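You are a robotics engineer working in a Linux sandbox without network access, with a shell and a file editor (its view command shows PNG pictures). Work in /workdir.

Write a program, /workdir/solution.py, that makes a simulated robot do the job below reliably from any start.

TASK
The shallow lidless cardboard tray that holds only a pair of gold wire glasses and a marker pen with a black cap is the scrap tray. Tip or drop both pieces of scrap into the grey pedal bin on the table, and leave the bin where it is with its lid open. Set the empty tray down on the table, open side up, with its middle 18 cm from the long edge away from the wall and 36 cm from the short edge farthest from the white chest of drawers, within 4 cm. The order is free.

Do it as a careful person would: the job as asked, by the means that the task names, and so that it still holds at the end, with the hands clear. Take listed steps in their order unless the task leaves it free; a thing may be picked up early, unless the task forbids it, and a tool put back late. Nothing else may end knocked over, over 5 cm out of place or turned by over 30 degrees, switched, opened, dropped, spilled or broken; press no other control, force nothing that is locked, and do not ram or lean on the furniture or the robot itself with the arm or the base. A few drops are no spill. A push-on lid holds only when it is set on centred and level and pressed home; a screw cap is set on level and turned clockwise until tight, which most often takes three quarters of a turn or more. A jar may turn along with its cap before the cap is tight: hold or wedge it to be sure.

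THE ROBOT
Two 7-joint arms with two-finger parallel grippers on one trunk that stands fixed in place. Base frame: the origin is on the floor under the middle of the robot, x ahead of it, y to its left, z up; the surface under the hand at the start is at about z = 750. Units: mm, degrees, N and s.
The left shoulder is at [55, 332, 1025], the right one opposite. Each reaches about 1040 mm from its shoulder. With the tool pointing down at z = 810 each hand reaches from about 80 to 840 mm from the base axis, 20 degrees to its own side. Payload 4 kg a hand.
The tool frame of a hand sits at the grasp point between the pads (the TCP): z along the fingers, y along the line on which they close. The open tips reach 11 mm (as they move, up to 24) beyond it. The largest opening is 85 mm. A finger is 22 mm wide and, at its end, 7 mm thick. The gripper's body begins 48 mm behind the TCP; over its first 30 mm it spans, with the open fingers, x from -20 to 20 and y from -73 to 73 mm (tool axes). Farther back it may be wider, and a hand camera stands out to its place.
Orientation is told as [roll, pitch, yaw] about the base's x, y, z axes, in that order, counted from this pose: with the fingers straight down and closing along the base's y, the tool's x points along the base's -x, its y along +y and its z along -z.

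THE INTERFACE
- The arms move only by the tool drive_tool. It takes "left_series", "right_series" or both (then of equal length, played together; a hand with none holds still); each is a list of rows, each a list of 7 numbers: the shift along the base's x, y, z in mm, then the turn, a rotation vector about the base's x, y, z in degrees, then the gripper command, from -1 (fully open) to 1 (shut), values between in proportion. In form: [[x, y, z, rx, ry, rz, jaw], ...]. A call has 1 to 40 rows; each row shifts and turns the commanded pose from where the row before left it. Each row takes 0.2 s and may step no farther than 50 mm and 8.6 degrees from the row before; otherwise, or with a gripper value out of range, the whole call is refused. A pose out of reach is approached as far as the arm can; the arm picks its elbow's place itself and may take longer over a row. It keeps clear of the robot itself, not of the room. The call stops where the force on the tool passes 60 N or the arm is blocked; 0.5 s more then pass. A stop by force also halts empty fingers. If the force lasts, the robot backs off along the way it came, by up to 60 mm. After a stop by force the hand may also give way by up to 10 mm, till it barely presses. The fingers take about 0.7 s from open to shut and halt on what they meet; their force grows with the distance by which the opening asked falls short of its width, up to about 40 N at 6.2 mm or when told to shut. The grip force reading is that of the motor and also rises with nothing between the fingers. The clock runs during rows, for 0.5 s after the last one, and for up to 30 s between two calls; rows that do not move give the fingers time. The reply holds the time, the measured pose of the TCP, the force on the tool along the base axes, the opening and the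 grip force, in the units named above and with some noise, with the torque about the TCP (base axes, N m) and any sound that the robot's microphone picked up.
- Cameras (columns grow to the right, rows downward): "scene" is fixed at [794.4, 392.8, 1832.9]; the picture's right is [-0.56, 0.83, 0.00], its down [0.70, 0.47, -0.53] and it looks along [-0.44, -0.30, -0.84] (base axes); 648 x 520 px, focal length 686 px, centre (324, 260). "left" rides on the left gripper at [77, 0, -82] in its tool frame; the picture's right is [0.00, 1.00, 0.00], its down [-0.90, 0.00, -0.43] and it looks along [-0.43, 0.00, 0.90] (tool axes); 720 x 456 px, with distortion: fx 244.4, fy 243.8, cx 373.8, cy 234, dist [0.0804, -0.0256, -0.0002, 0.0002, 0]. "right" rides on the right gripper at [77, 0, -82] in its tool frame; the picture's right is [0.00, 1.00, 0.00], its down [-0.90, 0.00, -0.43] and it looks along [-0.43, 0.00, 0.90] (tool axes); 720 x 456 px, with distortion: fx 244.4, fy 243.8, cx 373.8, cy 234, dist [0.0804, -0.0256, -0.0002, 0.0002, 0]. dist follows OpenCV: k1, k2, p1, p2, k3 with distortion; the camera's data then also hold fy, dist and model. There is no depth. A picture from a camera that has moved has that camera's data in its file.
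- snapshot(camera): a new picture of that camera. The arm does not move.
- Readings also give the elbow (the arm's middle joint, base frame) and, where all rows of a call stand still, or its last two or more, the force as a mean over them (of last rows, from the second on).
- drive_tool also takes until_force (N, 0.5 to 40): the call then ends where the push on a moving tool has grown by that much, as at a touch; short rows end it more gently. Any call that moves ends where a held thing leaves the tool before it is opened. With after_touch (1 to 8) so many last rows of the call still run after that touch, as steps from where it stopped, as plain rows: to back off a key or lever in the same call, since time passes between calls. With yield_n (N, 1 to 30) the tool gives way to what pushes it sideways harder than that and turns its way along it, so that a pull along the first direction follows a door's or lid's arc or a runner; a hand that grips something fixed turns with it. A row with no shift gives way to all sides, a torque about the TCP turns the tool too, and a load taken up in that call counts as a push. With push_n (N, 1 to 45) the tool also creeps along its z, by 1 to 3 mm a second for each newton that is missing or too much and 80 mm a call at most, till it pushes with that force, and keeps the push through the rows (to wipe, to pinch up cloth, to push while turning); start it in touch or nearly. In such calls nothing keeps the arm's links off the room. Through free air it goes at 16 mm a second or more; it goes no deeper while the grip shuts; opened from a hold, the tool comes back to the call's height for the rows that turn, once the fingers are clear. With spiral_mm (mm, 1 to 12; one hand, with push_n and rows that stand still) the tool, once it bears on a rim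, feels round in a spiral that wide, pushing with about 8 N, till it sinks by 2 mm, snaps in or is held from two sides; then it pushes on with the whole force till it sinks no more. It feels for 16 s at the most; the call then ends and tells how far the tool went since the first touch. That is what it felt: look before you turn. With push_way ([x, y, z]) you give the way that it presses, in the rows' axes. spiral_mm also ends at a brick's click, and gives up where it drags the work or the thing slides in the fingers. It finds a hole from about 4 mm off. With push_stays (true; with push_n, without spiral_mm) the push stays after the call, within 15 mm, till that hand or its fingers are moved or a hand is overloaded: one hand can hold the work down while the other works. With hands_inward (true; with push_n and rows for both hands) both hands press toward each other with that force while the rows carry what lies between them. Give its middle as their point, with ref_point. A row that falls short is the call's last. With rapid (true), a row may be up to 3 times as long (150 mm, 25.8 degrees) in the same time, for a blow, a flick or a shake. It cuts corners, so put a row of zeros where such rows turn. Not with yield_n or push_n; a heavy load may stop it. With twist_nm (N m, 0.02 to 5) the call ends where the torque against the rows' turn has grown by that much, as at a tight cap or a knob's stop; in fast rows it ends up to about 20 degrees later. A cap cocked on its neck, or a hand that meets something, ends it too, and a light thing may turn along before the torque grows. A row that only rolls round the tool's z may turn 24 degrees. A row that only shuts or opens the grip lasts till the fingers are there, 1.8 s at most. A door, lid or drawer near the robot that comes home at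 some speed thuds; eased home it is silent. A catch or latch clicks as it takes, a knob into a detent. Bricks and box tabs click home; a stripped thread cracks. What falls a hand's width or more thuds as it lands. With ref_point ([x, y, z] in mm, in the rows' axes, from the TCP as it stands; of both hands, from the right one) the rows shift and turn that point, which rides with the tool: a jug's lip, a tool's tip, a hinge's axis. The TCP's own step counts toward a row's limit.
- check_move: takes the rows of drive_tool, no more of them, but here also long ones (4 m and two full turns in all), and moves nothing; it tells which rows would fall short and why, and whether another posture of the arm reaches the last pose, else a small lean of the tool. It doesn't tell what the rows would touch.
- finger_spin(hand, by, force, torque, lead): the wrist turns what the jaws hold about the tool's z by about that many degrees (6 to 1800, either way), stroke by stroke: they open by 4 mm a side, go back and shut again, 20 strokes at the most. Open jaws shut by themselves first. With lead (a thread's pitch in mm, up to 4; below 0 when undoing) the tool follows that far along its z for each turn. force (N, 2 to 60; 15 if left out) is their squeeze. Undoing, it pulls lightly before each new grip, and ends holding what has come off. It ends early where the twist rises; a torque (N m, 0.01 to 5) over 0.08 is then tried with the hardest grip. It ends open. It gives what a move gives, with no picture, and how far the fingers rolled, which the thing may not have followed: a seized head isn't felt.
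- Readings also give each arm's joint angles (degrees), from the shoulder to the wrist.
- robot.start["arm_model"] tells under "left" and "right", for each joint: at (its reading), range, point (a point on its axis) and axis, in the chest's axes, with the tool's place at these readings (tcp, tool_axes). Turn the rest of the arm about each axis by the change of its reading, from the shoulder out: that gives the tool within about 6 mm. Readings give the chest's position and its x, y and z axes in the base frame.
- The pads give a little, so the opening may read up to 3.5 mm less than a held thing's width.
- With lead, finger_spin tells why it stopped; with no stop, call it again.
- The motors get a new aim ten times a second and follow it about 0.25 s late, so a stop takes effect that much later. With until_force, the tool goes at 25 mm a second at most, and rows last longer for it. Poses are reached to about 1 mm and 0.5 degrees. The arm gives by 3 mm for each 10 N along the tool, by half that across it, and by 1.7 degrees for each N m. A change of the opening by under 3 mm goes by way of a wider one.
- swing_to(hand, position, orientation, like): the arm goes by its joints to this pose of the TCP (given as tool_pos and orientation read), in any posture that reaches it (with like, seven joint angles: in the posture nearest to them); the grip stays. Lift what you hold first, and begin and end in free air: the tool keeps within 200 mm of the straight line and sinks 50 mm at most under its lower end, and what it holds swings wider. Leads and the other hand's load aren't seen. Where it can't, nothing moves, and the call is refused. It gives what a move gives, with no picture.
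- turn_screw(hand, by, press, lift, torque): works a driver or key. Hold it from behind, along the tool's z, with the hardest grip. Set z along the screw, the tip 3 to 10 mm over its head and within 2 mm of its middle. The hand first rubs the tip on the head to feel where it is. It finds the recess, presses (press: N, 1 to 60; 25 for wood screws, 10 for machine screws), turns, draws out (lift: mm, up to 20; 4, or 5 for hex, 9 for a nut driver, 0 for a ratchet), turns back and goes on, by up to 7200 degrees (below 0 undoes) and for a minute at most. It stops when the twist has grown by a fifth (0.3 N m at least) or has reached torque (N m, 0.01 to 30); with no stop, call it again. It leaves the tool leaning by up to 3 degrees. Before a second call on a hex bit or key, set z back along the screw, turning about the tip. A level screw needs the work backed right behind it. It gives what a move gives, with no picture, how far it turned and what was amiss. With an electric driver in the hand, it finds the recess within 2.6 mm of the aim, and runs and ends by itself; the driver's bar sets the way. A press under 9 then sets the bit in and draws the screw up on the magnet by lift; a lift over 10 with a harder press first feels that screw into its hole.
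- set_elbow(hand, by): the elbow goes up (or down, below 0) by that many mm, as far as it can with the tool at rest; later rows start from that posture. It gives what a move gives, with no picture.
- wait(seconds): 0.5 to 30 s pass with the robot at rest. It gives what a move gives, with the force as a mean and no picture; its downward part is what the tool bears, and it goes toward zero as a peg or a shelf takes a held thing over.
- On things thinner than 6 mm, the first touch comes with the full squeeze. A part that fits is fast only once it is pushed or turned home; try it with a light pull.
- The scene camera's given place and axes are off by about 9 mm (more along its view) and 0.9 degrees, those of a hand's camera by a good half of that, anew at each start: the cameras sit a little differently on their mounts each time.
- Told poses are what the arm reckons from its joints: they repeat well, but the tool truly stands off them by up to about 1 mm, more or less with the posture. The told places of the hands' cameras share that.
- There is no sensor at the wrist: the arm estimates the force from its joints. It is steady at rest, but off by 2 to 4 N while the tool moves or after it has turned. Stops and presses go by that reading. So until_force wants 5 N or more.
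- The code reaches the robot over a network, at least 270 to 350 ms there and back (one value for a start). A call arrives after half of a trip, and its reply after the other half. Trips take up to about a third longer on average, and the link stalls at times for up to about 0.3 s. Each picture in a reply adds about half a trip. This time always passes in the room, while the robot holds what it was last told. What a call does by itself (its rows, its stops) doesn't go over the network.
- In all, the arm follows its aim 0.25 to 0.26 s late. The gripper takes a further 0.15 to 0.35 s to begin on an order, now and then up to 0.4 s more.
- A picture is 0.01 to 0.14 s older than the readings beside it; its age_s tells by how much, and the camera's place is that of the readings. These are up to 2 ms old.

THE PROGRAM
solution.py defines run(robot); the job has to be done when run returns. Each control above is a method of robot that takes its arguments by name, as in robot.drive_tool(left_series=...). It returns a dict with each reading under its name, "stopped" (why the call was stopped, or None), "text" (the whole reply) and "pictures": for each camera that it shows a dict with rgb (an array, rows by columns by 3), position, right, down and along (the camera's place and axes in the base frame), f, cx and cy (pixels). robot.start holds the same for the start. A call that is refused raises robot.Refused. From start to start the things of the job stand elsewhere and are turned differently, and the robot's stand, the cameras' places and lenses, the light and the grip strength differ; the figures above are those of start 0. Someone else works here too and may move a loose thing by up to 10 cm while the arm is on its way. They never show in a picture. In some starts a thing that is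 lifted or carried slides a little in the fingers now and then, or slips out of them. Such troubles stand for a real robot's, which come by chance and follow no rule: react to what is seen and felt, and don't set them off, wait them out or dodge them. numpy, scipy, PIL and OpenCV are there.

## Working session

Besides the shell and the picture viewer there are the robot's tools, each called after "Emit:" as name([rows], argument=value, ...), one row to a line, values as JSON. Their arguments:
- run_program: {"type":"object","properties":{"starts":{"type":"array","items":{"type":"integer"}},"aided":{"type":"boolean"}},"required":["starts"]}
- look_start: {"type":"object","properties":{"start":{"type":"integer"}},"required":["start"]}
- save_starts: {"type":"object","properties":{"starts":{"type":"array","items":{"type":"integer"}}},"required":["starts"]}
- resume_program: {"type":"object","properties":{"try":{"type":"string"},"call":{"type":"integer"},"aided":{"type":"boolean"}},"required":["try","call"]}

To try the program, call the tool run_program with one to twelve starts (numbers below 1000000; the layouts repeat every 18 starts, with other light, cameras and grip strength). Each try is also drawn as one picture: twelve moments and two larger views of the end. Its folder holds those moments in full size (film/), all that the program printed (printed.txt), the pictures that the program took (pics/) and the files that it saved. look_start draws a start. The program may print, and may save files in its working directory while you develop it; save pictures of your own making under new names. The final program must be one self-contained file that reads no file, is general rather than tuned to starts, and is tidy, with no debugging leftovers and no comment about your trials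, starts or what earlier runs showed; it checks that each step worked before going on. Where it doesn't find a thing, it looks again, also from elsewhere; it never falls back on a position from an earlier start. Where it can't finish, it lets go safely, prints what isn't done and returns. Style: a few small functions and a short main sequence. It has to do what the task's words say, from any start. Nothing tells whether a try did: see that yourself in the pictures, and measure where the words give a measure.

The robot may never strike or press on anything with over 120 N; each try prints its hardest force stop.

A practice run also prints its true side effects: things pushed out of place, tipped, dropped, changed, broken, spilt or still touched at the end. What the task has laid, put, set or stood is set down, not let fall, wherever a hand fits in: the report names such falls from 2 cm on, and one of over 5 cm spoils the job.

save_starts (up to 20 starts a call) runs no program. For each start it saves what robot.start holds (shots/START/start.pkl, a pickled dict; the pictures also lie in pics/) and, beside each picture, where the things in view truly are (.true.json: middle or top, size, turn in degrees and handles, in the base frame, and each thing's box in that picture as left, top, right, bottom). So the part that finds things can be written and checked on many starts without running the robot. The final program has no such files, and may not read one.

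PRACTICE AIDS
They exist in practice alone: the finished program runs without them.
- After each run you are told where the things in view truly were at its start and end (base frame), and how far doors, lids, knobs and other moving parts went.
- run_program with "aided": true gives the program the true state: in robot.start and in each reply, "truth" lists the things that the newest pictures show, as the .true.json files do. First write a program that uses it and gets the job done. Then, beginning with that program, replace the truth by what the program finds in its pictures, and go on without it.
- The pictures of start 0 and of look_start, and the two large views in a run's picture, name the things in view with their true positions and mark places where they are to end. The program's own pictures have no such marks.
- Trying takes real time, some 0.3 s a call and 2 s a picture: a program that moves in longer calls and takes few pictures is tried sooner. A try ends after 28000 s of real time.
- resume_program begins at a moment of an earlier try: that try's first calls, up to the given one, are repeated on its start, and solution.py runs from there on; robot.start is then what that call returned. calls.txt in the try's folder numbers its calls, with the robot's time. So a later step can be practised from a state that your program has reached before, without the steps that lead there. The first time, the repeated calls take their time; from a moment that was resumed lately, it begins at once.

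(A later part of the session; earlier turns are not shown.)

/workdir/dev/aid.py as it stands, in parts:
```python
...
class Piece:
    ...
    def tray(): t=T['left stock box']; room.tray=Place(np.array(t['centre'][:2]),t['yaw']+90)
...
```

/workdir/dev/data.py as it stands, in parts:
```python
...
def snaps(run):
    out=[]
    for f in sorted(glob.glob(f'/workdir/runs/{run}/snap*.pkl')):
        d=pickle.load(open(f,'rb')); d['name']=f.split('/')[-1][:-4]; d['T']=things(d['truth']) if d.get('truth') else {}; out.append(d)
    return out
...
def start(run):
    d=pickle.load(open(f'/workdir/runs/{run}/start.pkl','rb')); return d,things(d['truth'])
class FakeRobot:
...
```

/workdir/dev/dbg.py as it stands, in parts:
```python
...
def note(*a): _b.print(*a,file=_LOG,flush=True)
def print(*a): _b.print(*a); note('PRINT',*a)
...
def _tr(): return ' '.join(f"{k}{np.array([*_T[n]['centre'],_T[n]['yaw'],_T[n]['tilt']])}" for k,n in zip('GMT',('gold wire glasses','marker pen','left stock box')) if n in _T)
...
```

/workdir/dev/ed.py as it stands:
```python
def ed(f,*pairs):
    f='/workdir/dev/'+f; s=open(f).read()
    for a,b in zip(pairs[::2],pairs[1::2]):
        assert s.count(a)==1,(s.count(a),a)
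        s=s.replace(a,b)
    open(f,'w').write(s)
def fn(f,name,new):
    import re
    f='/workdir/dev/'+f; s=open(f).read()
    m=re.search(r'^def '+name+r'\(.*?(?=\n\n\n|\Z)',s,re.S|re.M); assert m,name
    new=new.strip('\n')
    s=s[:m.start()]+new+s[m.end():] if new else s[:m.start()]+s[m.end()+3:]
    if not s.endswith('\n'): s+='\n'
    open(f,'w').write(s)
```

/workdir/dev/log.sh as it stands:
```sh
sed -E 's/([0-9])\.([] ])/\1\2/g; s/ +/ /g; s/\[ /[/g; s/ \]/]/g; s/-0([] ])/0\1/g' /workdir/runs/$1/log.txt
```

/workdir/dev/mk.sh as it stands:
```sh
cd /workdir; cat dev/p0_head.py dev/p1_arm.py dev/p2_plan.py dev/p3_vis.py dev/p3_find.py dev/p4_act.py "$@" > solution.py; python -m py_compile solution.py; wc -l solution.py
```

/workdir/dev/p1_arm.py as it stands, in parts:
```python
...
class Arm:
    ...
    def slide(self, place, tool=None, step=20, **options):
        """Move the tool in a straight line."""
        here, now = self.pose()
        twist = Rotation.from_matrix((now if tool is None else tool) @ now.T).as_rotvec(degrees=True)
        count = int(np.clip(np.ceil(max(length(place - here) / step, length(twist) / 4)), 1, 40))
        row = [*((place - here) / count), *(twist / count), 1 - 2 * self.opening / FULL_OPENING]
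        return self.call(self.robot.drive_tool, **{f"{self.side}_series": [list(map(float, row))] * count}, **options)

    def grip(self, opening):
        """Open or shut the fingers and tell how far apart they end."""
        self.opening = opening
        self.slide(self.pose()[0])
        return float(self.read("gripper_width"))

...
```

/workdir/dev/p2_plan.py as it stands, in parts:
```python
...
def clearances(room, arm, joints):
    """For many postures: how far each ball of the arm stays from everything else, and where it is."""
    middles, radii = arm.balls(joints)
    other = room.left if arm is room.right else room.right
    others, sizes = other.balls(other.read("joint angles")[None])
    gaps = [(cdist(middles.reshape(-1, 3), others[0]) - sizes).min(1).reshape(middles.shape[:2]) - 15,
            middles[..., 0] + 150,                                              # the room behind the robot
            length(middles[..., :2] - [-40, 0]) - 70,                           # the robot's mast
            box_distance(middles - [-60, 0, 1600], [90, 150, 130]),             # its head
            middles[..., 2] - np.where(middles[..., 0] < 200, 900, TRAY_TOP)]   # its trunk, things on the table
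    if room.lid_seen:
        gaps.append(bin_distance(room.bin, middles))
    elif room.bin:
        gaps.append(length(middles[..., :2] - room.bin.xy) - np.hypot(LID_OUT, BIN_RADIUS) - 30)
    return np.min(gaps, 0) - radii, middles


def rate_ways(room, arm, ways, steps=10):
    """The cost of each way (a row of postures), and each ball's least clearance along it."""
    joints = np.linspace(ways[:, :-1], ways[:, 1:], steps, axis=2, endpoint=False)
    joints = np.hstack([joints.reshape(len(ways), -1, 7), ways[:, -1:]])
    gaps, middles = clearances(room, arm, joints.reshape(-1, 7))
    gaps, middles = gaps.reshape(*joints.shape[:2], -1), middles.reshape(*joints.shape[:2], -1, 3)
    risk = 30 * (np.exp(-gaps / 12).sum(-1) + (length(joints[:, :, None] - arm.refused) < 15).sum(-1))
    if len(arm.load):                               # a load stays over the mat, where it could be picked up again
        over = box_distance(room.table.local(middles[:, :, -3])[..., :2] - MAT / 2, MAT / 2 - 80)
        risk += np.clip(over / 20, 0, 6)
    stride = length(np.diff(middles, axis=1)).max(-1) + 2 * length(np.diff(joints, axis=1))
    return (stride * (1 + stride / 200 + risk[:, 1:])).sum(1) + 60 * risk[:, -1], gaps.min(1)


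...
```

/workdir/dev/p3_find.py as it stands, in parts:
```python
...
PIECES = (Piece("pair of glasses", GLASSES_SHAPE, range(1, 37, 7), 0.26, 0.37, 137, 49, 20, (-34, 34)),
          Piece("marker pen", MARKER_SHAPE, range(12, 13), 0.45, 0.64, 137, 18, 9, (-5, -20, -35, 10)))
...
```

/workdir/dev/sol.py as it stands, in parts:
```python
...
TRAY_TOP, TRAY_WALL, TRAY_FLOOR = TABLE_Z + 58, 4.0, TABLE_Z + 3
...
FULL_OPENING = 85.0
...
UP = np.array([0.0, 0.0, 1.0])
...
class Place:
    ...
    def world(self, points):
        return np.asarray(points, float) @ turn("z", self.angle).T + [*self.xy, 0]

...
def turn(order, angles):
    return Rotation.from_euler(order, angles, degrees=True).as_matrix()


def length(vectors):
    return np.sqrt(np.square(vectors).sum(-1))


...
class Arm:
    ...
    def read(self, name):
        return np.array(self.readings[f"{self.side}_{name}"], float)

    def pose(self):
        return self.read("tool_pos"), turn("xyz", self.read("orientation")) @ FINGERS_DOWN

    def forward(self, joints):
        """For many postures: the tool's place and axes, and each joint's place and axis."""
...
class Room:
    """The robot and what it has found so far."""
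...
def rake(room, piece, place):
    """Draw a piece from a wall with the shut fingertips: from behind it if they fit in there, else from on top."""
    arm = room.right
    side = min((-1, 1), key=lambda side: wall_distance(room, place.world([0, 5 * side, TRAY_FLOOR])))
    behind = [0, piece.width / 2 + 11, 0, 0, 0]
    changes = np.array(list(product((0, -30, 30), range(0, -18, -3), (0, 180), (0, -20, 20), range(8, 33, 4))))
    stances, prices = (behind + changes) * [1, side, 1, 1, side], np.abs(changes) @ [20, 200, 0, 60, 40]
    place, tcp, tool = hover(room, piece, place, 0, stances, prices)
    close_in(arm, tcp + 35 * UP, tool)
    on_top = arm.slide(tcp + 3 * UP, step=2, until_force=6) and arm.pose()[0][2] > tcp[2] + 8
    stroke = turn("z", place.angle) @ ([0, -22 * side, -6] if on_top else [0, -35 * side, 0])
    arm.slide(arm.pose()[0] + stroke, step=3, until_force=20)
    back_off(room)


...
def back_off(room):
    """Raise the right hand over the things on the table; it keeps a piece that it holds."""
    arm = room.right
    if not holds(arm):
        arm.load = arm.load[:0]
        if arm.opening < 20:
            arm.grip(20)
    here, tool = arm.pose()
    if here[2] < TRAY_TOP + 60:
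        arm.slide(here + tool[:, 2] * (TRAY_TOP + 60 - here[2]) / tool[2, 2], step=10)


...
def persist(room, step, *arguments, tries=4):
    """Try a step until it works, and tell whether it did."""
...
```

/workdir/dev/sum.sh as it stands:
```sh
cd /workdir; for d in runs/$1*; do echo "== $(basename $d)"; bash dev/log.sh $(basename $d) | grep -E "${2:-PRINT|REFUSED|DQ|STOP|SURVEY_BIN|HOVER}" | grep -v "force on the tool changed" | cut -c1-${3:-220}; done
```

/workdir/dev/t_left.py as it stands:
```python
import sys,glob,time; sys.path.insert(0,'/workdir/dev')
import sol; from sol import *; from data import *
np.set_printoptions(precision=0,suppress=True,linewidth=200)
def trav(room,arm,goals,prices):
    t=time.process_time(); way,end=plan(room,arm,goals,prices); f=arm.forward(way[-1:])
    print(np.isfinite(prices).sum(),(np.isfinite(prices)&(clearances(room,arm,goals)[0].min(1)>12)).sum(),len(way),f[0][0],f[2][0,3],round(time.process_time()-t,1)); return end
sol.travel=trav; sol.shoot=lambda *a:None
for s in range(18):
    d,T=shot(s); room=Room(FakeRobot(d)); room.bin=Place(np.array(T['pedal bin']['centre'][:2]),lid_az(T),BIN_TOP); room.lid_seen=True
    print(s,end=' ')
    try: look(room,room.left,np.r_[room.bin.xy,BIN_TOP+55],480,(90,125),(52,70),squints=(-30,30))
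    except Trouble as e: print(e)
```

Emit:
run_program(starts=[106,108,109,110,112], aided=true)

```text
start 106: the program ran to its end; ended at 289 s after 107 calls; force stops 0; side effects: none; picture: runs/012_start106/film.png
truly, at the start (base frame, mm): gold wire glasses middle [367.0, -2.0, 766.0], turned -90.0 degrees; bin top [431.0, 344.0, 774.0], turned -20.0 degrees; marker pen middle [525.0, -14.0, 762.0], turned -93.0 degrees; left stock box middle [430.0, 0.0, 779.0], turned -90.0 degrees; packing table top [695.0, 100.0, 750.0], turned -90.0 degrees; pedal bin lid middle [480.0, 483.0, 1224.0], turned to 94.0 degrees (shut 0.0, open 94.0); pedal bin middle [431.0, 344.0, 922.0], turned -20.0 degrees; pedal middle [381.0, 203.0, 789.0], turned to -0.0 degrees (shut 0.0, open 6.0); box near end wall middle [646.0, 266.0, 806.0], turned to 3.0 degrees (shut 0.0, open 90.0); corner tab middle [654.0, 312.0, 805.0], turned to 0.0 degrees (shut 0.0, open 90.0); box near end wall middle [645.0, 264.0, 803.0], turned to 0.0 degrees (shut 0.0, open 90.0); corner tab middle [641.0, 219.0, 807.0], turned to 5.0 degrees (shut 0.0, open 90.0); lid ear middle [662.0, 357.0, 804.0], turned to 0.0 degrees (shut 0.0, open 90.0); corner tab middle [641.0, 217.0, 804.0], turned to 0.0 degrees (shut 0.0, open 90.0)
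truly, at the end (base frame, mm): left stock box middle [425.0, -186.0, 779.0], turned -90.0 degrees; packing table top [695.0, 100.0, 750.0], turned -90.0 degrees; pedal bin lid middle [480.0, 483.0, 1224.0], turned to 94.0 degrees (shut 0.0, open 94.0)
truly, parts that move: pedal bin lid turns from 0 (shut) to 94 (open) degrees: 94 at the start, 94 to 94 on the way, 94 at the end; pedal turns from 0 (shut) to 6 (open) degrees: -0 at the start, -0 to -0 on the way, -0 at the end; box near end wall turns from 0 (shut) to 90 (open) degrees: 3 at the start, 3 to 3 on the way, 3 at the end; corner tab turns from 0 (shut) to 90 (open) degrees: 0 at the start, 0 to 5 on the way, 0 at the end; box near end wall turns from 0 (shut) to 90 (open) degrees: 0 at the start, 0 to 0 on the way, 0 at the end; lid ear turns from 0 (shut) to 90 (open) degrees: 0 at the start, 0 to 0 on the way, 0 at the end; corner tab turns from 0 (shut) to 90 (open) degrees: 0 at the start, 0 to 0 on the way, 0 at the end; right temple arm turns from 88 (shut) to 0 (open) degrees: 87.6 at the start, 0 to 87.6 on the way, 0 at the end

start 108: the program ran to its end; ended at 300 s after 113 calls; force stops 0; side effects: none; picture: runs/012_start108/film.png
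truly, at the start (base frame, mm): gold wire glasses middle [417.0, -52.0, 766.0], turned -90.0 degrees; marker pen middle [575.0, -64.0, 762.0], turned -93.0 degrees; left stock box middle [480.0, -50.0, 779.0], turned -90.0 degrees; packing table top [745.0, 50.0, 750.0], turned -90.0 degrees; pedal bin lid middle [618.0, 315.0, 1224.0], turned to 94.0 degrees (shut 0.0, open 94.0); pedal bin middle [474.0, 280.0, 922.0], turned -76.0 degrees; pedal middle [328.0, 244.0, 789.0], turned to -0.0 degrees (shut 0.0, open 6.0)
truly, at the end (base frame, mm): left stock box middle [481.0, -241.0, 779.0], turned -91.0 degrees; packing table top [745.0, 50.0, 750.0], turned -90.0 degrees; pedal bin lid middle [618.0, 315.0, 1224.0], turned to 94.0 degrees (shut 0.0, open 94.0)
truly, parts that move: pedal bin lid turns from 0 (shut) to 94 (open) degrees: 94 at the start, 94 to 94 on the way, 94 at the end; pedal turns from 0 (shut) to 6 (open) degrees: -0 at the start, -0 to -0 on the way, -0 at the end; right temple arm turns from 88 (shut) to 0 (open) degrees: 87.6 at the start, 0 to 87.7 on the way, 0 at the end; left temple arm turns from 85 (shut) to 0 (open) degrees: 85 at the start, -0 to 85 on the way, -0 at the end; left temple arm turns from 85 (shut) to 0 (open) degrees: 85 at the start, 85 to 85 on the way, 85 at the end; left temple arm turns from 85 (shut) to 0 (open) degrees: -0 at the start, -0 to -0 on the way, -0 at the end; right temple arm turns from 88 (shut) to 0 (open) degrees: 87.6 at the start, 87.6 to 87.6 on the way, 87.6 at the end; corner tab turns from 0 (shut) to 90 (open) degrees: 0 at the start, 0 to 0 on the way, 0 at the end

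start 109: the program ran to its end; ended at 314 s after 112 calls; force stops 0; side effects: none; picture: runs/012_start109/film.png
truly, at the start (base frame, mm): gold wire glasses middle [417.0, -2.0, 766.0], turned -90.0 degrees; marker pen middle [575.0, -14.0, 762.0], turned -93.0 degrees; left stock box middle [480.0, 0.0, 779.0], turned -90.0 degrees; packing table top [745.0, 100.0, 750.0], turned -90.0 degrees; pedal bin lid middle [553.0, 173.0, 1224.0], turned to 94.0 degrees (shut 0.0, open 94.0); pedal bin middle [459.0, 287.0, 922.0], turned -140.0 degrees; pedal middle [363.0, 402.0, 789.0], turned to -0.0 degrees (shut 0.0, open 6.0)
truly, at the end (base frame, mm): left stock box middle [481.0, -189.0, 779.0], turned -90.0 degrees; packing table top [745.0, 100.0, 750.0], turned -90.0 degrees
truly, parts that move: pedal bin lid turns from 0 (shut) to 94 (open) degrees: 94 at the start, 94 to 94 on the way, 94 at the end; pedal turns from 0 (shut) to 6 (open) degrees: -0 at the start, -0 to -0 on the way, -0 at the end; right temple arm turns from 88 (shut) to 0 (open) degrees: 87.6 at the start, 0 to 87.6 on the way, 0 at the end; left temple arm turns from 85 (shut) to 0 (open) degrees: 85 at the start, 85 to 85 on the way, 85 at the end; left temple arm turns from 85 (shut) to 0 (open) degrees: -0 at the start, -0 to -0 on the way, -0 at the end; right temple arm turns from 88 (shut) to 0 (open) degrees: 87.6 at the start, 87.6 to 87.6 on the way, 87.6 at the end; right temple arm turns from 88 (shut) to 0 (open) degrees: 0 at the start, 0 to 0 on the way, 0 at the end; corner tab turns from 0 (shut) to 90 (open) degrees: 0 at the start, 0 to 0 on the way, 0 at the end

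start 110: the program ran to its end; ended at 278 s after 107 calls; force stops 0; side effects: none; picture: runs/012_start110/film.png
truly, at the start (base frame, mm): gold wire glasses middle [617.0, -152.0, 766.0], turned -90.0 degrees; marker pen middle [775.0, -164.0, 762.0], turned -93.0 degrees; left stock box middle [680.0, -150.0, 779.0], turned -90.0 degrees; packing table top [945.0, -50.0, 750.0], turned -90.0 degrees; pedal bin lid middle [589.0, 364.0, 1224.0], turned to 94.0 degrees (shut 0.0, open 94.0); pedal bin middle [608.0, 217.0, 922.0], turned 7.0 degrees
truly, at the end (base frame, mm): marker pen middle [535.0, 217.0, 783.0], turned 88.0 degrees; left stock box middle [680.0, -337.0, 779.0], turned -90.0 degrees; packing table top [945.0, -50.0, 750.0], turned -90.0 degrees; pedal bin lid middle [589.0, 364.0, 1224.0], turned to 94.0 degrees (shut 0.0, open 94.0)
truly, parts that move: pedal bin lid turns from 0 (shut) to 94 (open) degrees: 94 at the start, 94 to 94 on the way, 94 at the end; left temple arm turns from 85 (shut) to 0 (open) degrees: 85 at the start, -0 to 85 on the way, -0 at the end; right temple arm turns from 88 (shut) to 0 (open) degrees: 87.6 at the start, 0 to 87.7 on the way, 0 at the end; right temple arm turns from 88 (shut) to 0 (open) degrees: 87.6 at the start, 87.6 to 87.6 on the way, 87.6 at the end; left temple arm turns from 85 (shut) to 0 (open) degrees: 85 at the start, 85 to 85 on the way, 85 at the end; left temple arm turns from 85 (shut) to 0 (open) degrees: -0 at the start, -0 to -0 on the way, -0 at the end; pedal turns from 0 (shut) to 6 (open) degrees: -0 at the start, -0 to -0 on the way, -0 at the end; right temple arm turns from 88 (shut) to 0 (open) degrees: 0 at the start, 0 to 0 on the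 way, 0 at the end

start 112: the program ran to its end; ended at 413 s after 147 calls; force stops 0; side effects: none; picture: runs/012_start112/film.png
truly, at the start (base frame, mm): gold wire glasses middle [417.0, -52.0, 766.0], turned -90.0 degrees; marker pen middle [575.0, -64.0, 762.0], turned -93.0 degrees; left stock box middle [480.0, -50.0, 779.0], turned -90.0 degrees; packing table top [745.0, 50.0, 750.0], turned -90.0 degrees; pedal bin lid middle [491.0, 170.0, 1224.0], turned to 94.0 degrees (shut 0.0, open 94.0); pedal bin middle [477.0, 317.0, 922.0], turned -175.0 degrees; pedal middle [463.0, 466.0, 789.0], turned to -0.0 degrees (shut 0.0, open 6.0)
truly, at the end (base frame, mm): left stock box middle [479.0, -238.0, 779.0], turned -90.0 degrees; packing table top [745.0, 50.0, 750.0], turned -90.0 degrees
truly, parts that move: pedal bin lid turns from 0 (shut) to 94 (open) degrees: 94 at the start, 94 to 94 on the way, 94 at the end; pedal turns from 0 (shut) to 6 (open) degrees: -0 at the start, -0 to -0 on the way, -0 at the end; right temple arm turns from 88 (shut) to 0 (open) degrees: 87.6 at the start, 0 to 87.6 on the way, 0 at the end; left temple arm turns from 85 (shut) to 0 (open) degrees: 85 at the start, -0 to 85 on the way, -0 at the end; right temple arm turns from 88 (shut) to 0 (open) degrees: 87.6 at the start, 87.6 to 87.6 on the way, 87.6 at the end; left temple arm turns from 85 (shut) to 0 (open) degrees: 85 at the start, 85 to 85 on the way, 85 at the end; left temple arm turns from 85 (shut) to 0 (open) degrees: -0 at the start, -0 to -0 on the way, -0 at the end; right temple arm turns from 88 (shut) to 0 (open) degrees: 0 at the start, 0 to 0 on the way, 0 at the end
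survey: the left arm does not follow its ways
```

```bash
cd /workdir; bash dev/sum.sh 012 "REFUSED|DQ|STOP|SURVEY_BIN|HOVER" 160; bash dev/log.sh 012_start109 | grep -A9 HOVER | grep -v " sw " | cut -c1-200 | sed -E 's/stopped in row.*as muc//'
```

```text
== 012_start106
REFUSED left it found no way there; nothing moved [-126 9 -97 66 -45 104 -111] [-133 8 -74 77 -85 102 -47] [409 422 1501]
SURVEY_BIN [429 348] 69.0 z1095 s0.69 watched [430 339] 69.0 z1095 s0.43
HOVER open 65.0 [-34 0 180 0 4] gap 3.8
HOVER open 0 [0 -14 180 0 -20] gap 2.2
HOVER open 34.0 [10 0 180 0 0] gap 2.8
 sw r 284 [396 -275 1086] [-7 -18 87] F [-2 0 -2] w 84.9 DQ[18 -1 18 0 -1 0 0][-90 1 -81 102 -18 73 -81] 
== 012_start108
 sw l 57 [341 466 1336] [-23 41 114] F [0 2 1] w 85.1 DQ[-23 -11 21 0 -28 -13 25][-92 54 -155 73 44 105 26] 
 sw l 60 [339 439 1355] [-2 44 138] F [0 2 0] w 85.1 DQ[-17 -10 16 0 -22 -5 20][-98 46 -144 66 29 103 16] 
 sw l 64 [325 519 1339] [4 52 151] F [0 1 0] w 85.1 DQ[-16 -8 19 0 -22 -9 19][-98 59 -153 69 40 103 8] 
 sw l 69 [324 526 1312] [2 51 152] F [0 1 0] w 85.1 DQ[-20 -11 23 0 -26 -13 24][-99 62 -155 76 44 103 5] 
 sw l 72 [388 382 1355] [5 46 140] F [-1 1 0] w 85.1 DQ[-13 -8 13 0 -18 -4 15][-87 46 -140 68 29 96 10] 
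 sw l 81 [277 556 1331] [9 59 160] F [0 2 -1] w 85.1 DQ[-34 -23 47 -1 -52 -14 48][-102 67 -163 74 44 105 1] 
SURVEY_BIN [474 279] 15.0 z1095 s0.92 watched [482 282] 15.0 z1095 s0.83
HOVER open 65.0 [-34 0 180 0 4] gap 3.8
HOVER open 0 [0 -11 180 0 -16] gap 2.0
HOVER open 34.0 [-5 0 180 0 0] gap 3.9
== 012_start109
SURVEY_BIN [459 283] -54.0 z1095 s0.60 watched [465 282] -54.0 z1095 s0.80
HOVER open 65.0 [-34 0 180 0 4] gap 2.9
HOVER open 0 [0 -14 180 0 -20] gap 2.8
HOVER open 34.0 [-5 0 180 0 0] gap 11.8
== 012_start110
SURVEY_BIN [609 217] 99.0 z1095 s0.84 watched [609 225] 99.0 z1095 s0.32
HOVER open 65.0 [-34 0 180 0 4] gap 3.8
HOVER open 0 [0 -11 180 0 -16] gap 0.8
HOVER open 34.0 [10 0 180 0 0] gap 5.8
== 012_start112
 sw l 64 [447 412 1376] [-55 -13 27] F [3 -1 1] w 85.1 DQ[-21 22 41 1 -49 -4 33][101 -53 39 60 33 97 128] 
 sw l 67 [389 498 1344] [-67 14 39] F [4 0 1] w 85.1 DQ[-10 18 31 1 -32 4 26][81 -60 53 66 9 92 119] 
 sw l 70 [355 529 1316] [-70 28 41] F [5 0 1] w 85.1 DQ[-9 19 32 0 -30 5 27][76 -65 55 70 5 93 110] 
 sw l 74 [353 567 1319] [-72 34 43] F [4 0 1] w 85.1 DQ[-10 17 35 0 -32 2 26][80 -70 48 64 12 97 99] 
 sw l 77 [343 565 1298] [-72 38 44] F [5 1 1] w 85.1 DQ[-8 15 26 1 -24 2 21][76 -71 54 69 7 95 101] 
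 sw l 80 [370 533 1368] [-80 28 32] F [4 0 1] w 85.1 DQ[-6 14 28 0 -26 7 19][81 -64 59 62 -5 94 115] 
 sw l 82 [347 544 1315] [-75 36 36] F [4 2 1] w 85.1 DQ[-7 17 30 0 -26 6 24][78 -69 57 67 1 96 105] 
 sw l 85 [339 548 1290] [-71 39 40] F [4 2 0] w 85.1 DQ[-8 16 28 1 -25 4 24][77 -70 56 70 4 96 102] 
 sw l 160 [377 569 1371] [-72 36 54] F [6 1 0] w 85.1 DQ[-11 16 31 0 -34 2 24][78 -65 46 63 15 89 91] 
 sw l 163 [418 528 1405] [-76 50 48] F [5 2 1] w 85.1 DQ[-3 9 17 0 -18 5 12][78 -54 69 61 -13 86 96] 
 sw l 165 [387 590 1397] [-83 41 50] F [6 1 1] w 85.1 DQ[-11 30 61 0 -62 15 40][78 -68 46 63 13 82 88] 
 sw l 168 [385 574 1342] [-56 54 66] F [5 3 1] w 85.1 DQ[-1 11 23 0 -20 5 13][76 -52 77 57 -11 99 93] 
 sw l 174 [403 656 1321] [-35 64 100] F [6 2 1] w 85.1 DQ[-8 14 37 1 -35 -3 21][84 -66 48 50 27 100 59] 
SURVEY_BIN [476 311] -87.0 z1095 s0.90 watched [480 322] -87.0 z1095 s0.80
HOVER open 65.0 [-34 0 180 0 4] gap 3.8
HOVER open 0 [0 -11 180 0 -20] gap 3.3
HOVER open 34.0 [-5 0 180 0 0] gap 2.3
HOVER open 65.0 [-34 0 180 0 4] gap 2.9
 dr r 95 [422 -35 863] [-4 0 -90] F [1 -2 1] w 65.1 
 dr r 100 [416 -35 778] [-4 0 -89] F [-1 -1 0] w 65.1 
 dr r 102 [417 -35 778] [-4 0 -90] F [1 1 2] w 47.7 G[417 -1 766 -91 5] M[575 -14 762 -94 90] T[480 0 779 -90 0]
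 dr r 104 [417 -36 878] [-4 0 -90] F [3 1 1] w 47.7 G[417 -2 866 -91 5] M[575 -14 762 -100 90] T[480 0 779 -90 0]
 snap 15 left
--
HOVER open 0 [0 -14 180 0 -20] gap 2.8
 dr r 162 [563 -12 863] [20 0 -88] F [3 0 0] w 0.0 
 dr r 165 [582 -11 814] [20 0 -88] F [-2 -1 0] w 0.0 
 dr r 169 [581 -11 790] [20 0 -88] F [0 1 0] w 0.0 STOP stopped in row 15 (right hand): the force on the tool changed by as mu G[519 284 795 -114 67] M[573 -14 762 -173 90] T[480 0 779 -90 0]
 dr r 171 [563 -12 790] [21 0 -88] F [4 -1 11] w 0.0 G[519 284 795 -114 67] M[556 -14 762 -16 90] T[480 0 779 -90 0]
 dr r 174 [563 -11 794] [21 0 -88] F [0 -1 6] w 20.0 G[519 284 795 -114 67] M[547 -14 762 -162 90] T[480 0 779 -90 0]
 dr r 176 [531 -14 858] [20 0 -88] F [0 1 2] w 20.0 G[519 284 795 -114 67] M[536 -15 762 -94 90] T[479 0 779 -90 0]
--
HOVER open 34.0 [-5 0 180 0 0] gap 11.8
 dr r 197 [535 -17 863] [0 0 -87] F [0 -1 1] w 34.0 
 dr r 201 [535 -17 779] [0 0 -87] F [-1 1 0] w 34.0 
 dr r 203 [535 -17 779] [0 0 -87] F [-2 1 0] w 18.1 G[519 284 795 -114 67] M[535 -15 762 -1 90] T[479 0 779 -90 0]
 dr r 206 [535 -17 879] [0 0 -87] F [-1 0 -1] w 18.1 G[519 284 795 -114 67] M[535 -15 862 4 90] T[479 0 779 -90 0]
 snap 23 left
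```

```bash
cd /workdir; cat > dev/t_dq.py <<'E'
import sys,glob,re; sys.path.insert(0,'/workdir/dev')
from sol import *; from data import *
np.set_printoptions(precision=0,suppress=True,linewidth=200)
nums=lambda s:np.array(re.findall(r'-?\d+\.?\d*',s),float)
def swivel(P):
    a=P[:,5]-P[:,1]; a/=length(a)[:,None]; e=P[:,3]-P[:,1]; u=UP-a*a[:,2:]; u/=length(u)[:,None]
    return np.degrees(np.arctan2((np.cross(a,u)*e).sum(1),(u*e).sum(1)))
for run in sorted(glob.glob('/workdir/runs/'+sys.argv[1]+'*')):
    room=Room(FakeRobot(pickle.load(open(run+'/start.pkl','rb'))))
    for l in open(run+'/log.txt'):
        if 'DQ[' in l:
            arm=room.left if ' sw l' in l else room.right; d,q=map(nums,re.findall(r'\[[^\]]*\]',l.split('DQ')[1])[:2])
            P=arm.forward(np.array([q,q+d]))[2]; print(run[-3:],arm.side,'swivel',swivel(P),'elbow',P[0,3],'->',P[1,3])
    s=[d for d in snaps(run.split('/')[-1])]
    print(run[-3:],'reached L',swivel(room.left.forward(np.array([s[-1]['left_joint angles']]))[2]),'R range',np.percentile(swivel(room.right.forward(np.array([d['right_joint angles'] for d in s]))[2]),[0,100]))
E
python dev/t_dq.py 01[12]
```

```text
100 right swivel [ 0. -1.] elbow [  49. -330. 1446.] -> [  50. -327. 1446.]
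100 reached L [-124.] R range [-32.  40.]
101 reached L [-85.] R range [-17.  46.]
102 left swivel [-122.  -92.] elbow [-206.  571. 1245.] -> [-213.  485. 1305.]
102 reached L [-92.] R range [-31.  19.]
103 reached L [-65.] R range [-33.  43.]
104 reached L [-80.] R range [-9. 30.]
106 reached L [38.] R range [-31.  22.]
107 left swivel [-140.  -84.] elbow [-153.  693. 1028.] -> [-217.  589. 1208.]
107 reached L [-83.] R range [-31.  56.]
108 reached L [-57.] R range [-37.  24.]
109 left swivel [-140.  -41.] elbow [-186.  639. 1172.] -> [-116.  389. 1403.]
109 reached L [-41.] R range [-33.  41.]
111 reached L [-91.] R range [-33.  58.]
112 left swivel [-105.  -71.] elbow [-199.  566. 1258.] -> [-175.  477. 1342.]
112 reached L [-70.] R range [-36.  50.]
113 reached L [-71.] R range [-35.  63.]
106 right swivel [ 0. -1.] elbow [  49. -331. 1446.] -> [  50. -327. 1445.]
106 reached L [-34.] R range [-31.  31.]
108 left swivel [-137.  -95.] elbow [  31.  668. 1274.] -> [ -74.  580. 1336.]
108 left swivel [-116.  -84.] elbow [   2.  625. 1320.] -> [ -57.  544. 1368.]
108 left swivel [-139. -108.] elbow [  -7.  683. 1244.] -> [ -87.  620. 1293.]
108 left swivel [-142. -102.] elbow [ -15.  693. 1225.] -> [-111.  606. 1293.]
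108 left swivel [-110.  -85.] elbow [  59.  631. 1320.] -> [   0.  579. 1359.]
108 left swivel [-156.  -81.] elbow [ -38.  705. 1191.] -> [-157.  520. 1331.]
108 reached L [-82.] R range [-37.  36.]
109 reached L [-35.] R range [-33.  42.]
110 reached L [-18.] R range [-37.  34.]
112 left swivel [-122.  -59.] elbow [ 130.  656. 1281.] -> [  34.  540. 1389.]
112 left swivel [-109.  -66.] elbow [  11.  689. 1240.] -> [ -20.  595. 1342.]
112 left swivel [-109.  -67.] elbow [ -24.  700. 1207.] -> [ -46.  609. 1322.]
112 left swivel [-121.  -77.] elbow [  -1.  719. 1173.] -> [ -43.  646. 1283.]
112 left swivel [-114.  -80.] elbow [ -28.  716. 1167.] -> [ -59.  654. 1265.]
112 left swivel [-107.  -72.] elbow [  10.  703. 1214.] -> [ -11.  640. 1300.]
112 left swivel [-110.  -72.] elbow [ -13.  714. 1181.] -> [ -36.  644. 1289.]
112 left swivel [-111.  -75.] elbow [ -20.  715. 1174.] -> [ -50.  648. 1277.]
112 left swivel [-121.  -79.] elbow [ -12.  703. 1207.] -> [ -53.  623. 1306.]
112 left swivel [-91. -69.] elbow [  -1.  662. 1277.] -> [  -5.  616. 1327.]
112 left swivel [-123.  -48.] elbow [ -13.  712. 1187.] -> [ -27.  569. 1360.]
112 left swivel [-84. -57.] elbow [  -9.  651. 1289.] -> [   2.  595. 1346.]
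112 left swivel [-123.  -78.] elbow [  28.  711. 1200.] -> [  -8.  651. 1289.]
112 reached L [-80.] R range [-36.  47.]
```

```bash
cd /workdir/dev && python - <<'E'
from ed import *
ed('p2_plan.py','''def rate_ways(''','''def elbow_lift(middles):
    """1 where the elbow is as high as it can be, 0 where it points sideways."""
    shoulder, elbow, wrist = (middles[..., ball, :] for ball in (0, 4, 10))
    normal, level = np.cross(wrist - shoulder, elbow - shoulder), np.cross(wrist - shoulder, UP)
    return (normal * level).sum(-1) / (length(normal) * length(level))


def rate_ways(''','''    if len(arm.load):        ''','''    risk += 60 * np.maximum(0.5 - elbow_lift(middles), 0)    # the robot does not keep to a low elbow
    if len(arm.load):        ''','middles[..., 0] + 150','middles[..., 0] + 200')
ed('p4_act.py','arm.pose()[0][2] > tcp[2] + 8','arm.pose()[0][2] > tcp[2] + 13','''        if arm.opening < 20:
''','''        if 0.5 < arm.read("gripper_width") < 20:
''')
E
cd ..; bash dev/mk.sh; cp solution.py dev/sol.py; sed -i 's/480,(90,125),(52,70),squints=(-30,30))/470,(90,130),(52,72),squints=(-35,35))/; s/f\[2\]\[0,3\],/f[2][0,3],np.degrees(np.arccos(elbow_lift(arm.balls(way)[0]))),(np.isfinite(prices)\&(elbow_lift(arm.balls(goals)[0])>.45)).sum(),/' dev/t_left.py; python dev/t_left.py
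```

```text
898 solution.py
0 44 31 4 [ 382.  626. 1328.] [ -17.  495. 1404.] [44.  6. 15. 38.] 11 1.7
1 56 30 4 [ 367.  652. 1281.] [ -57.  565. 1353.] [44. 56. 51. 41.] 16 1.7
2 122 117 4 [ 373.  476. 1303.] [ -43.  590. 1340.] [55. 47. 53. 61.] 72 1.7
3 48 41 4 [ 411.  669. 1272.] [  70.  526. 1397.] [28. 34. 17.  9.] 16 1.7
4 49 37 4 [ 331.  638. 1307.] [ -62.  567. 1351.] [38. 34. 33. 53.] 14 1.7
5 62 37 4 [ 369.  463. 1446.] [ -75.  443. 1407.] [35. 19. 41. 57.] 19 1.7
6 55 35 4 [ 342.  508. 1449.] [  -1.  298. 1440.] [27. 13.  0. 16.] 15 1.7
7 44 31 4 [ 324.  563. 1354.] [ -62.  466. 1404.] [58. 57. 44. 33.] 12 1.8
8 54 34 4 [ 426.  600. 1392.] [  40.  614. 1334.] [27. 25. 55. 53.] 20 1.3
9 47 21 4 [ 379.  619. 1316.] [  -6.  524. 1392.] [31. 17. 26. 35.] 12 1.6
10 64 35 4 [ 265.  525. 1327.] [-110.  467. 1385.] [64. 33. 35. 58.] 12 1.5
11 34 23 4 [ 348.  598. 1423.] [ -56.  500. 1392.] [36. 43. 37. 50.] 10 1.5
12 38 15 4 [ 326.  635. 1232.] [ -62.  618. 1306.] [44. 53. 54. 48.] 8 1.6
13 101 87 4 [ 429.  519. 1368.] [ -14.  577. 1357.] [25.  0. 39. 58.] 56 1.6
14 63 49 4 [ 509.  622. 1328.] [ 118.  638. 1306.] [16. 15. 33. 44.] 26 1.5
15 46 32 4 [ 357.  644. 1307.] [ -81.  595. 1320.] [32. 40. 47. 56.] 16 1.6
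16 26 12 4 [ 308.  666. 1352.] [ -80.  546. 1358.] [61. 21. 12. 45.] 4 1.5
17 44 30 4 [ 308.  608. 1309.] [ -78.  540. 1363.] [53. 60. 46. 48.] 12 1.5
```

```bash
cd /workdir; cat > dev/inj.py <<'E'


_run=run
def run(robot):
    rng=np.random.default_rng(int(robot.start['pictures']['scene']['rgb'].sum())%100000)
    room=Room(robot); persist(room,survey); arm=room.right; bad=0
    for i in range(_COUNT):
        piece=PIECES[i%2]; t0=arm.readings['t']; n0=_N[0]; before=_tr()
        ok=persist(room,pick,piece,tries=3)
        note('RESULT',i,piece.name[:6],ok,f"{arm.readings['t']-t0:.0f}s snap{n0+1} w{arm.read('gripper_width')}",before)
        if not ok:
            bad+=1
            if bad>2: break
            continue
        here,tool=arm.pose(); yaw=(arm.read('orientation')[2]+90+180)%360-180
        tool=turn('z',rng.uniform(-_YAW,_YAW)-(yaw if abs(yaw)<80 else 0))@tool@turn('y',rng.uniform(-25,25))
        arm.slide(room.tray.world([rng.uniform(-60,60),rng.uniform(-_WIDE,_WIDE),TRAY_FLOOR+rng.uniform(*_HIGH)]),tool)
        arm.grip(piece.width+12); arm.grip(FULL_OPENING); arm.load=arm.load[:0]
def print(*a): note('PRINT',*a)
E
echo "_COUNT,_YAW,_WIDE,_HIGH=10,40,15,(90,160)" > dev/cfg.py; bash dev/mk.sh dev/dbg.py dev/inj.py dev/cfg.py
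```

```text
964 solution.py
```

Emit:
run_program(starts=[126,127,128,130], aided=true)

```text
start 126: the program ran to its end; ended at 339 s after 136 calls; force stops 0; side effects: none; picture: runs/013_start126/film.png
truly, at the start (base frame, mm): gold wire glasses middle [417.0, -52.0, 766.0], turned -90.0 degrees; marker pen middle [575.0, -64.0, 762.0], turned -93.0 degrees; left stock box middle [480.0, -50.0, 779.0], turned -90.0 degrees; packing table top [745.0, 50.0, 750.0], turned -90.0 degrees; pedal bin lid middle [618.0, 315.0, 1224.0], turned to 94.0 degrees (shut 0.0, open 94.0); pedal bin middle [474.0, 280.0, 922.0], turned -76.0 degrees; pedal middle [328.0, 244.0, 789.0], turned to -0.0 degrees (shut 0.0, open 6.0)
truly, at the end (base frame, mm): gold wire glasses middle [510.0, -42.0, 766.0], turned -87.0 degrees; marker pen middle [546.0, -47.0, 762.0], turned -97.0 degrees; left stock box middle [487.0, -31.0, 779.0], turned -91.0 degrees; packing table top [745.0, 50.0, 750.0], turned -90.0 degrees; right temple arm middle [519.0, -36.0, 761.0], turned to 87.7 degrees (shut 88.0, open 0.0); left temple arm middle [520.0, -46.0, 755.0], turned to 85.0 degrees (shut 85.0, open 0.0); marker cap middle [543.0, 5.0, 762.0], turned -88.0 degrees; left temple arm middle [700.0, -109.0, 779.0], turned to -0.0 degrees (shut 85.0, open 0.0); corner tab middle [691.0, 169.0, 807.0], turned to 5.0 degrees (shut 0.0, open 90.0); clear glasses middle [796.0, -104.0, 775.0], turned 136.0 degrees; cutting mat middle [809.0, -115.0, 751.0], turned -90.0 degrees; right temple arm middle [798.0, -198.0, 780.0], turned to 0.0 degrees (shut 88.0, open 0.0); box near end wall middle [696.0, 216.0, 806.0], turned to 3.0 degrees (shut 0.0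, open 90.0); box front wall middle [787.0, 154.0, 804.0], turned to 0.0 degrees (shut 0.0, open 90.0); box front wall middle [788.0, 156.0, 806.0], turned to -0.0 degrees (shut 0.0, open 90.0); pedal bin middle [474.0, 280.0, 922.0], turned -76.0 degrees
truly, parts that move: pedal bin lid turns from 0 (shut) to 94 (open) degrees: 94 at the start, 94 to 94 on the way, 94 at the end; pedal turns from 0 (shut) to 6 (open) degrees: -0 at the start, -0 to -0 on the way, -0 at the end; right temple arm turns from 88 (shut) to 0 (open) degrees: 87.6 at the start, 87.6 to 87.6 on the way, 87.6 at the end; left temple arm turns from 85 (shut) to 0 (open) degrees: 85 at the start, 85 to 85 on the way, 85 at the end; left temple arm turns from 85 (shut) to 0 (open) degrees: 85 at the start, 85 to 85 on the way, 85 at the end; left temple arm turns from 85 (shut) to 0 (open) degrees: -0 at the start, -0 to -0 on the way, -0 at the end; right temple arm turns from 88 (shut) to 0 (open) degrees: 87.6 at the start, 87.6 to 87.6 on the way, 87.6 at the end; corner tab turns from 0 (shut) to 90 (open) degrees: 0 at the start, 0 to 0 on the way, 0 at the end

start 127: the program ran to its end; ended at 517 s after 194 calls; force stops 0; side effects: none; picture: runs/013_start127/film.png
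truly, at the start (base frame, mm): gold wire glasses middle [417.0, -2.0, 766.0], turned -90.0 degrees; marker pen middle [575.0, -14.0, 762.0], turned -93.0 degrees; left stock box middle [480.0, 0.0, 779.0], turned -90.0 degrees; packing table top [745.0, 100.0, 750.0], turned -90.0 degrees; pedal bin lid middle [553.0, 173.0, 1224.0], turned to 94.0 degrees (shut 0.0, open 94.0); pedal bin middle [459.0, 287.0, 922.0], turned -140.0 degrees; pedal middle [363.0, 402.0, 789.0], turned to -0.0 degrees (shut 0.0, open 6.0)
truly, at the end (base frame, mm): gold wire glasses middle [497.0, 29.0, 766.0], turned -32.0 degrees; marker pen middle [520.0, 4.0, 779.0], turned -175.0 degrees; left stock box middle [480.0, 1.0, 779.0], turned -90.0 degrees; packing table top [745.0, 100.0, 750.0], turned -90.0 degrees; marker cap middle [515.0, 56.0, 785.0], turned -175.0 degrees; right temple arm middle [497.0, 40.0, 761.0], turned to 87.7 degrees (shut 88.0, open 0.0); left temple arm middle [506.0, 35.0, 755.0], turned to 85.0 degrees (shut 85.0, open 0.0); left temple arm middle [700.0, -59.0, 779.0], turned to -0.0 degrees (shut 85.0, open 0.0); corner tab middle [691.0, 217.0, 804.0], turned to 0.0 degrees (shut 0.0, open 90.0); corner tab middle [691.0, 219.0, 807.0], turned to 5.0 degrees (shut 0.0, open 90.0); pedal bin middle [459.0, 287.0, 922.0], turned -140.0 degrees; clear glasses middle [796.0, -54.0, 775.0], turned 136.0 degrees; box near end wall middle [695.0, 264.0, 803.0], turned to 0.0 degrees (shut 0.0, open 90.0); box near end wall middle [696.0, 266.0, 806.0], turned to 3.0 degrees (shut 0.0, open 90.0); cutting mat middle [809.0, -65.0, 751.0], turned -90.0 degrees; box front wall middle [787.0, 204.0, 804.0], turned to 0.0 degrees (shut 0.0, open 90.0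)
truly, parts that move: pedal bin lid turns from 0 (shut) to 94 (open) degrees: 94 at the start, 94 to 94 on the way, 94 at the end; pedal turns from 0 (shut) to 6 (open) degrees: -0 at the start, -0 to -0 on the way, -0 at the end; right temple arm turns from 88 (shut) to 0 (open) degrees: 87.6 at the start, 87.6 to 87.7 on the way, 87.7 at the end; left temple arm turns from 85 (shut) to 0 (open) degrees: 85 at the start, 85 to 85 on the way, 85 at the end; left temple arm turns from 85 (shut) to 0 (open) degrees: -0 at the start, -0 to -0 on the way, -0 at the end; right temple arm turns from 88 (shut) to 0 (open) degrees: 87.6 at the start, 87.6 to 87.6 on the way, 87.6 at the end; corner tab turns from 0 (shut) to 90 (open) degrees: 0 at the start, 0 to 0 on the way, 0 at the end; corner tab turns from 0 (shut) to 90 (open) degrees: 5 at the start, 0 to 5 on the way, 5 at the end

start 128: the program ran to its end; ended at 670 s after 262 calls; force stops 0; side effects: none; picture: runs/013_start128/film.png
truly, at the start (base frame, mm): gold wire glasses middle [617.0, -152.0, 766.0], turned -90.0 degrees; marker pen middle [775.0, -164.0, 762.0], turned -93.0 degrees; left stock box middle [680.0, -150.0, 779.0], turned -90.0 degrees; packing table top [945.0, -50.0, 750.0], turned -90.0 degrees; pedal bin lid middle [589.0, 364.0, 1224.0], turned to 94.0 degrees (shut 0.0, open 94.0); pedal bin middle [608.0, 217.0, 922.0], turned 7.0 degrees
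truly, at the end (base frame, mm): gold wire glasses middle [691.0, -213.0, 766.0], turned -1.0 degrees; marker pen middle [724.0, -137.0, 762.0], turned -42.0 degrees; left stock box middle [681.0, -158.0, 779.0], turned -90.0 degrees; packing table top [945.0, -50.0, 750.0], turned -90.0 degrees; marker cap middle [687.0, -101.0, 762.0], turned -44.0 degrees; right temple arm middle [686.0, -203.0, 761.0], turned to 87.6 degrees (shut 88.0, open 0.0); left temple arm middle [696.0, -203.0, 755.0], turned to 85.0 degrees (shut 85.0, open 0.0); left temple arm middle [900.0, -209.0, 779.0], turned to -0.0 degrees (shut 85.0, open 0.0); pedal bin lid middle [589.0, 364.0, 1224.0], turned to 94.0 degrees (shut 0.0, open 94.0); pedal middle [627.0, 68.0, 789.0], turned to -0.0 degrees (shut 0.0, open 6.0); corner tab middle [891.0, 69.0, 807.0], turned to 5.0 degrees (shut 0.0, open 90.0); clear glasses middle [996.0, -204.0, 775.0], turned 136.0 degrees; cutting mat middle [1009.0, -215.0, 751.0], turned -90.0 degrees; box near end wall middle [896.0, 116.0, 806.0], turned to 3.0 degrees (shut 0.0, open 90.0); right temple arm middle [998.0, -298.0, 780.0], turned to 0.0 degrees (shut 88.0, open 0.0); box front wall middle [987.0, 54.0, 804.0], turned to 0.0 degrees (shut 0.0, open 90.0)
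truly, parts that move: pedal bin lid turns from 0 (shut) to 94 (open) degrees: 94 at the start, 94 to 94 on the way, 94 at the end; left temple arm turns from 85 (shut) to 0 (open) degrees: 85 at the start, 85 to 85 on the way, 85 at the end; right temple arm turns from 88 (shut) to 0 (open) degrees: 87.6 at the start, 87.2 to 87.7 on the way, 87.7 at the end; right temple arm turns from 88 (shut) to 0 (open) degrees: 87.6 at the start, 87.6 to 87.6 on the way, 87.6 at the end; left temple arm turns from 85 (shut) to 0 (open) degrees: 85 at the start, 85 to 85 on the way, 85 at the end; left temple arm turns from 85 (shut) to 0 (open) degrees: -0 at the start, -0 to -0 on the way, -0 at the end; pedal turns from 0 (shut) to 6 (open) degrees: -0 at the start, -0 to -0 on the way, -0 at the end; right temple arm turns from 88 (shut) to 0 (open) degrees: 0 at the start, 0 to 0 on the way, 0 at the end

start 130: the program ran to its end; ended at 648 s after 238 calls; force stops 0; side effects: none; picture: runs/013_start130/film.png
truly, at the start (base frame, mm): gold wire glasses middle [417.0, -52.0, 766.0], turned -90.0 degrees; marker pen middle [575.0, -64.0, 762.0], turned -93.0 degrees; left stock box middle [480.0, -50.0, 779.0], turned -90.0 degrees; packing table top [745.0, 50.0, 750.0], turned -90.0 degrees; pedal bin lid middle [491.0, 170.0, 1224.0], turned to 94.0 degrees (shut 0.0, open 94.0); pedal bin middle [477.0, 317.0, 922.0], turned -175.0 degrees; pedal middle [463.0, 466.0, 789.0], turned to -0.0 degrees (shut 0.0, open 6.0)
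truly, at the end (base frame, mm): gold wire glasses middle [446.0, -71.0, 784.0], turned -92.0 degrees; marker pen middle [423.0, -63.0, 762.0], turned -85.0 degrees; left stock box middle [481.0, -50.0, 779.0], turned -90.0 degrees; packing table top [745.0, 50.0, 750.0], turned -90.0 degrees; marker cap middle [428.0, -11.0, 762.0], turned -95.0 degrees; right temple arm middle [455.0, -65.0, 791.0], turned to 87.7 degrees (shut 88.0, open 0.0); left temple arm middle [461.0, -75.0, 791.0], turned to 83.0 degrees (shut 85.0, open 0.0); pedal bin middle [477.0, 317.0, 922.0], turned -175.0 degrees; pedal bin lid middle [491.0, 170.0, 1224.0], turned to 94.0 degrees (shut 0.0, open 94.0)
truly, parts that move: pedal bin lid turns from 0 (shut) to 94 (open) degrees: 94 at the start, 94 to 94 on the way, 94 at the end; pedal turns from 0 (shut) to 6 (open) degrees: -0 at the start, -0 to -0 on the way, -0 at the end; right temple arm turns from 88 (shut) to 0 (open) degrees: 87.6 at the start, 87.6 to 87.6 on the way, 87.6 at the end; left temple arm turns from 85 (shut) to 0 (open) degrees: 85 at the start, 85 to 85 on the way, 85 at the end; left temple arm turns from 85 (shut) to 0 (open) degrees: -0 at the start, -0 to -0 on the way, -0 at the end; right temple arm turns from 88 (shut) to 0 (open) degrees: 0 at the start, 0 to 0 on the way, 0 at the end; corner tab turns from 0 (shut) to 90 (open) degrees: 0 at the start, 0 to 0 on the way, 0 at the end; corner tab turns from 0 (shut) to 90 (open) degrees: 5 at the start, 0 to 5 on the way, 0 at the end
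```

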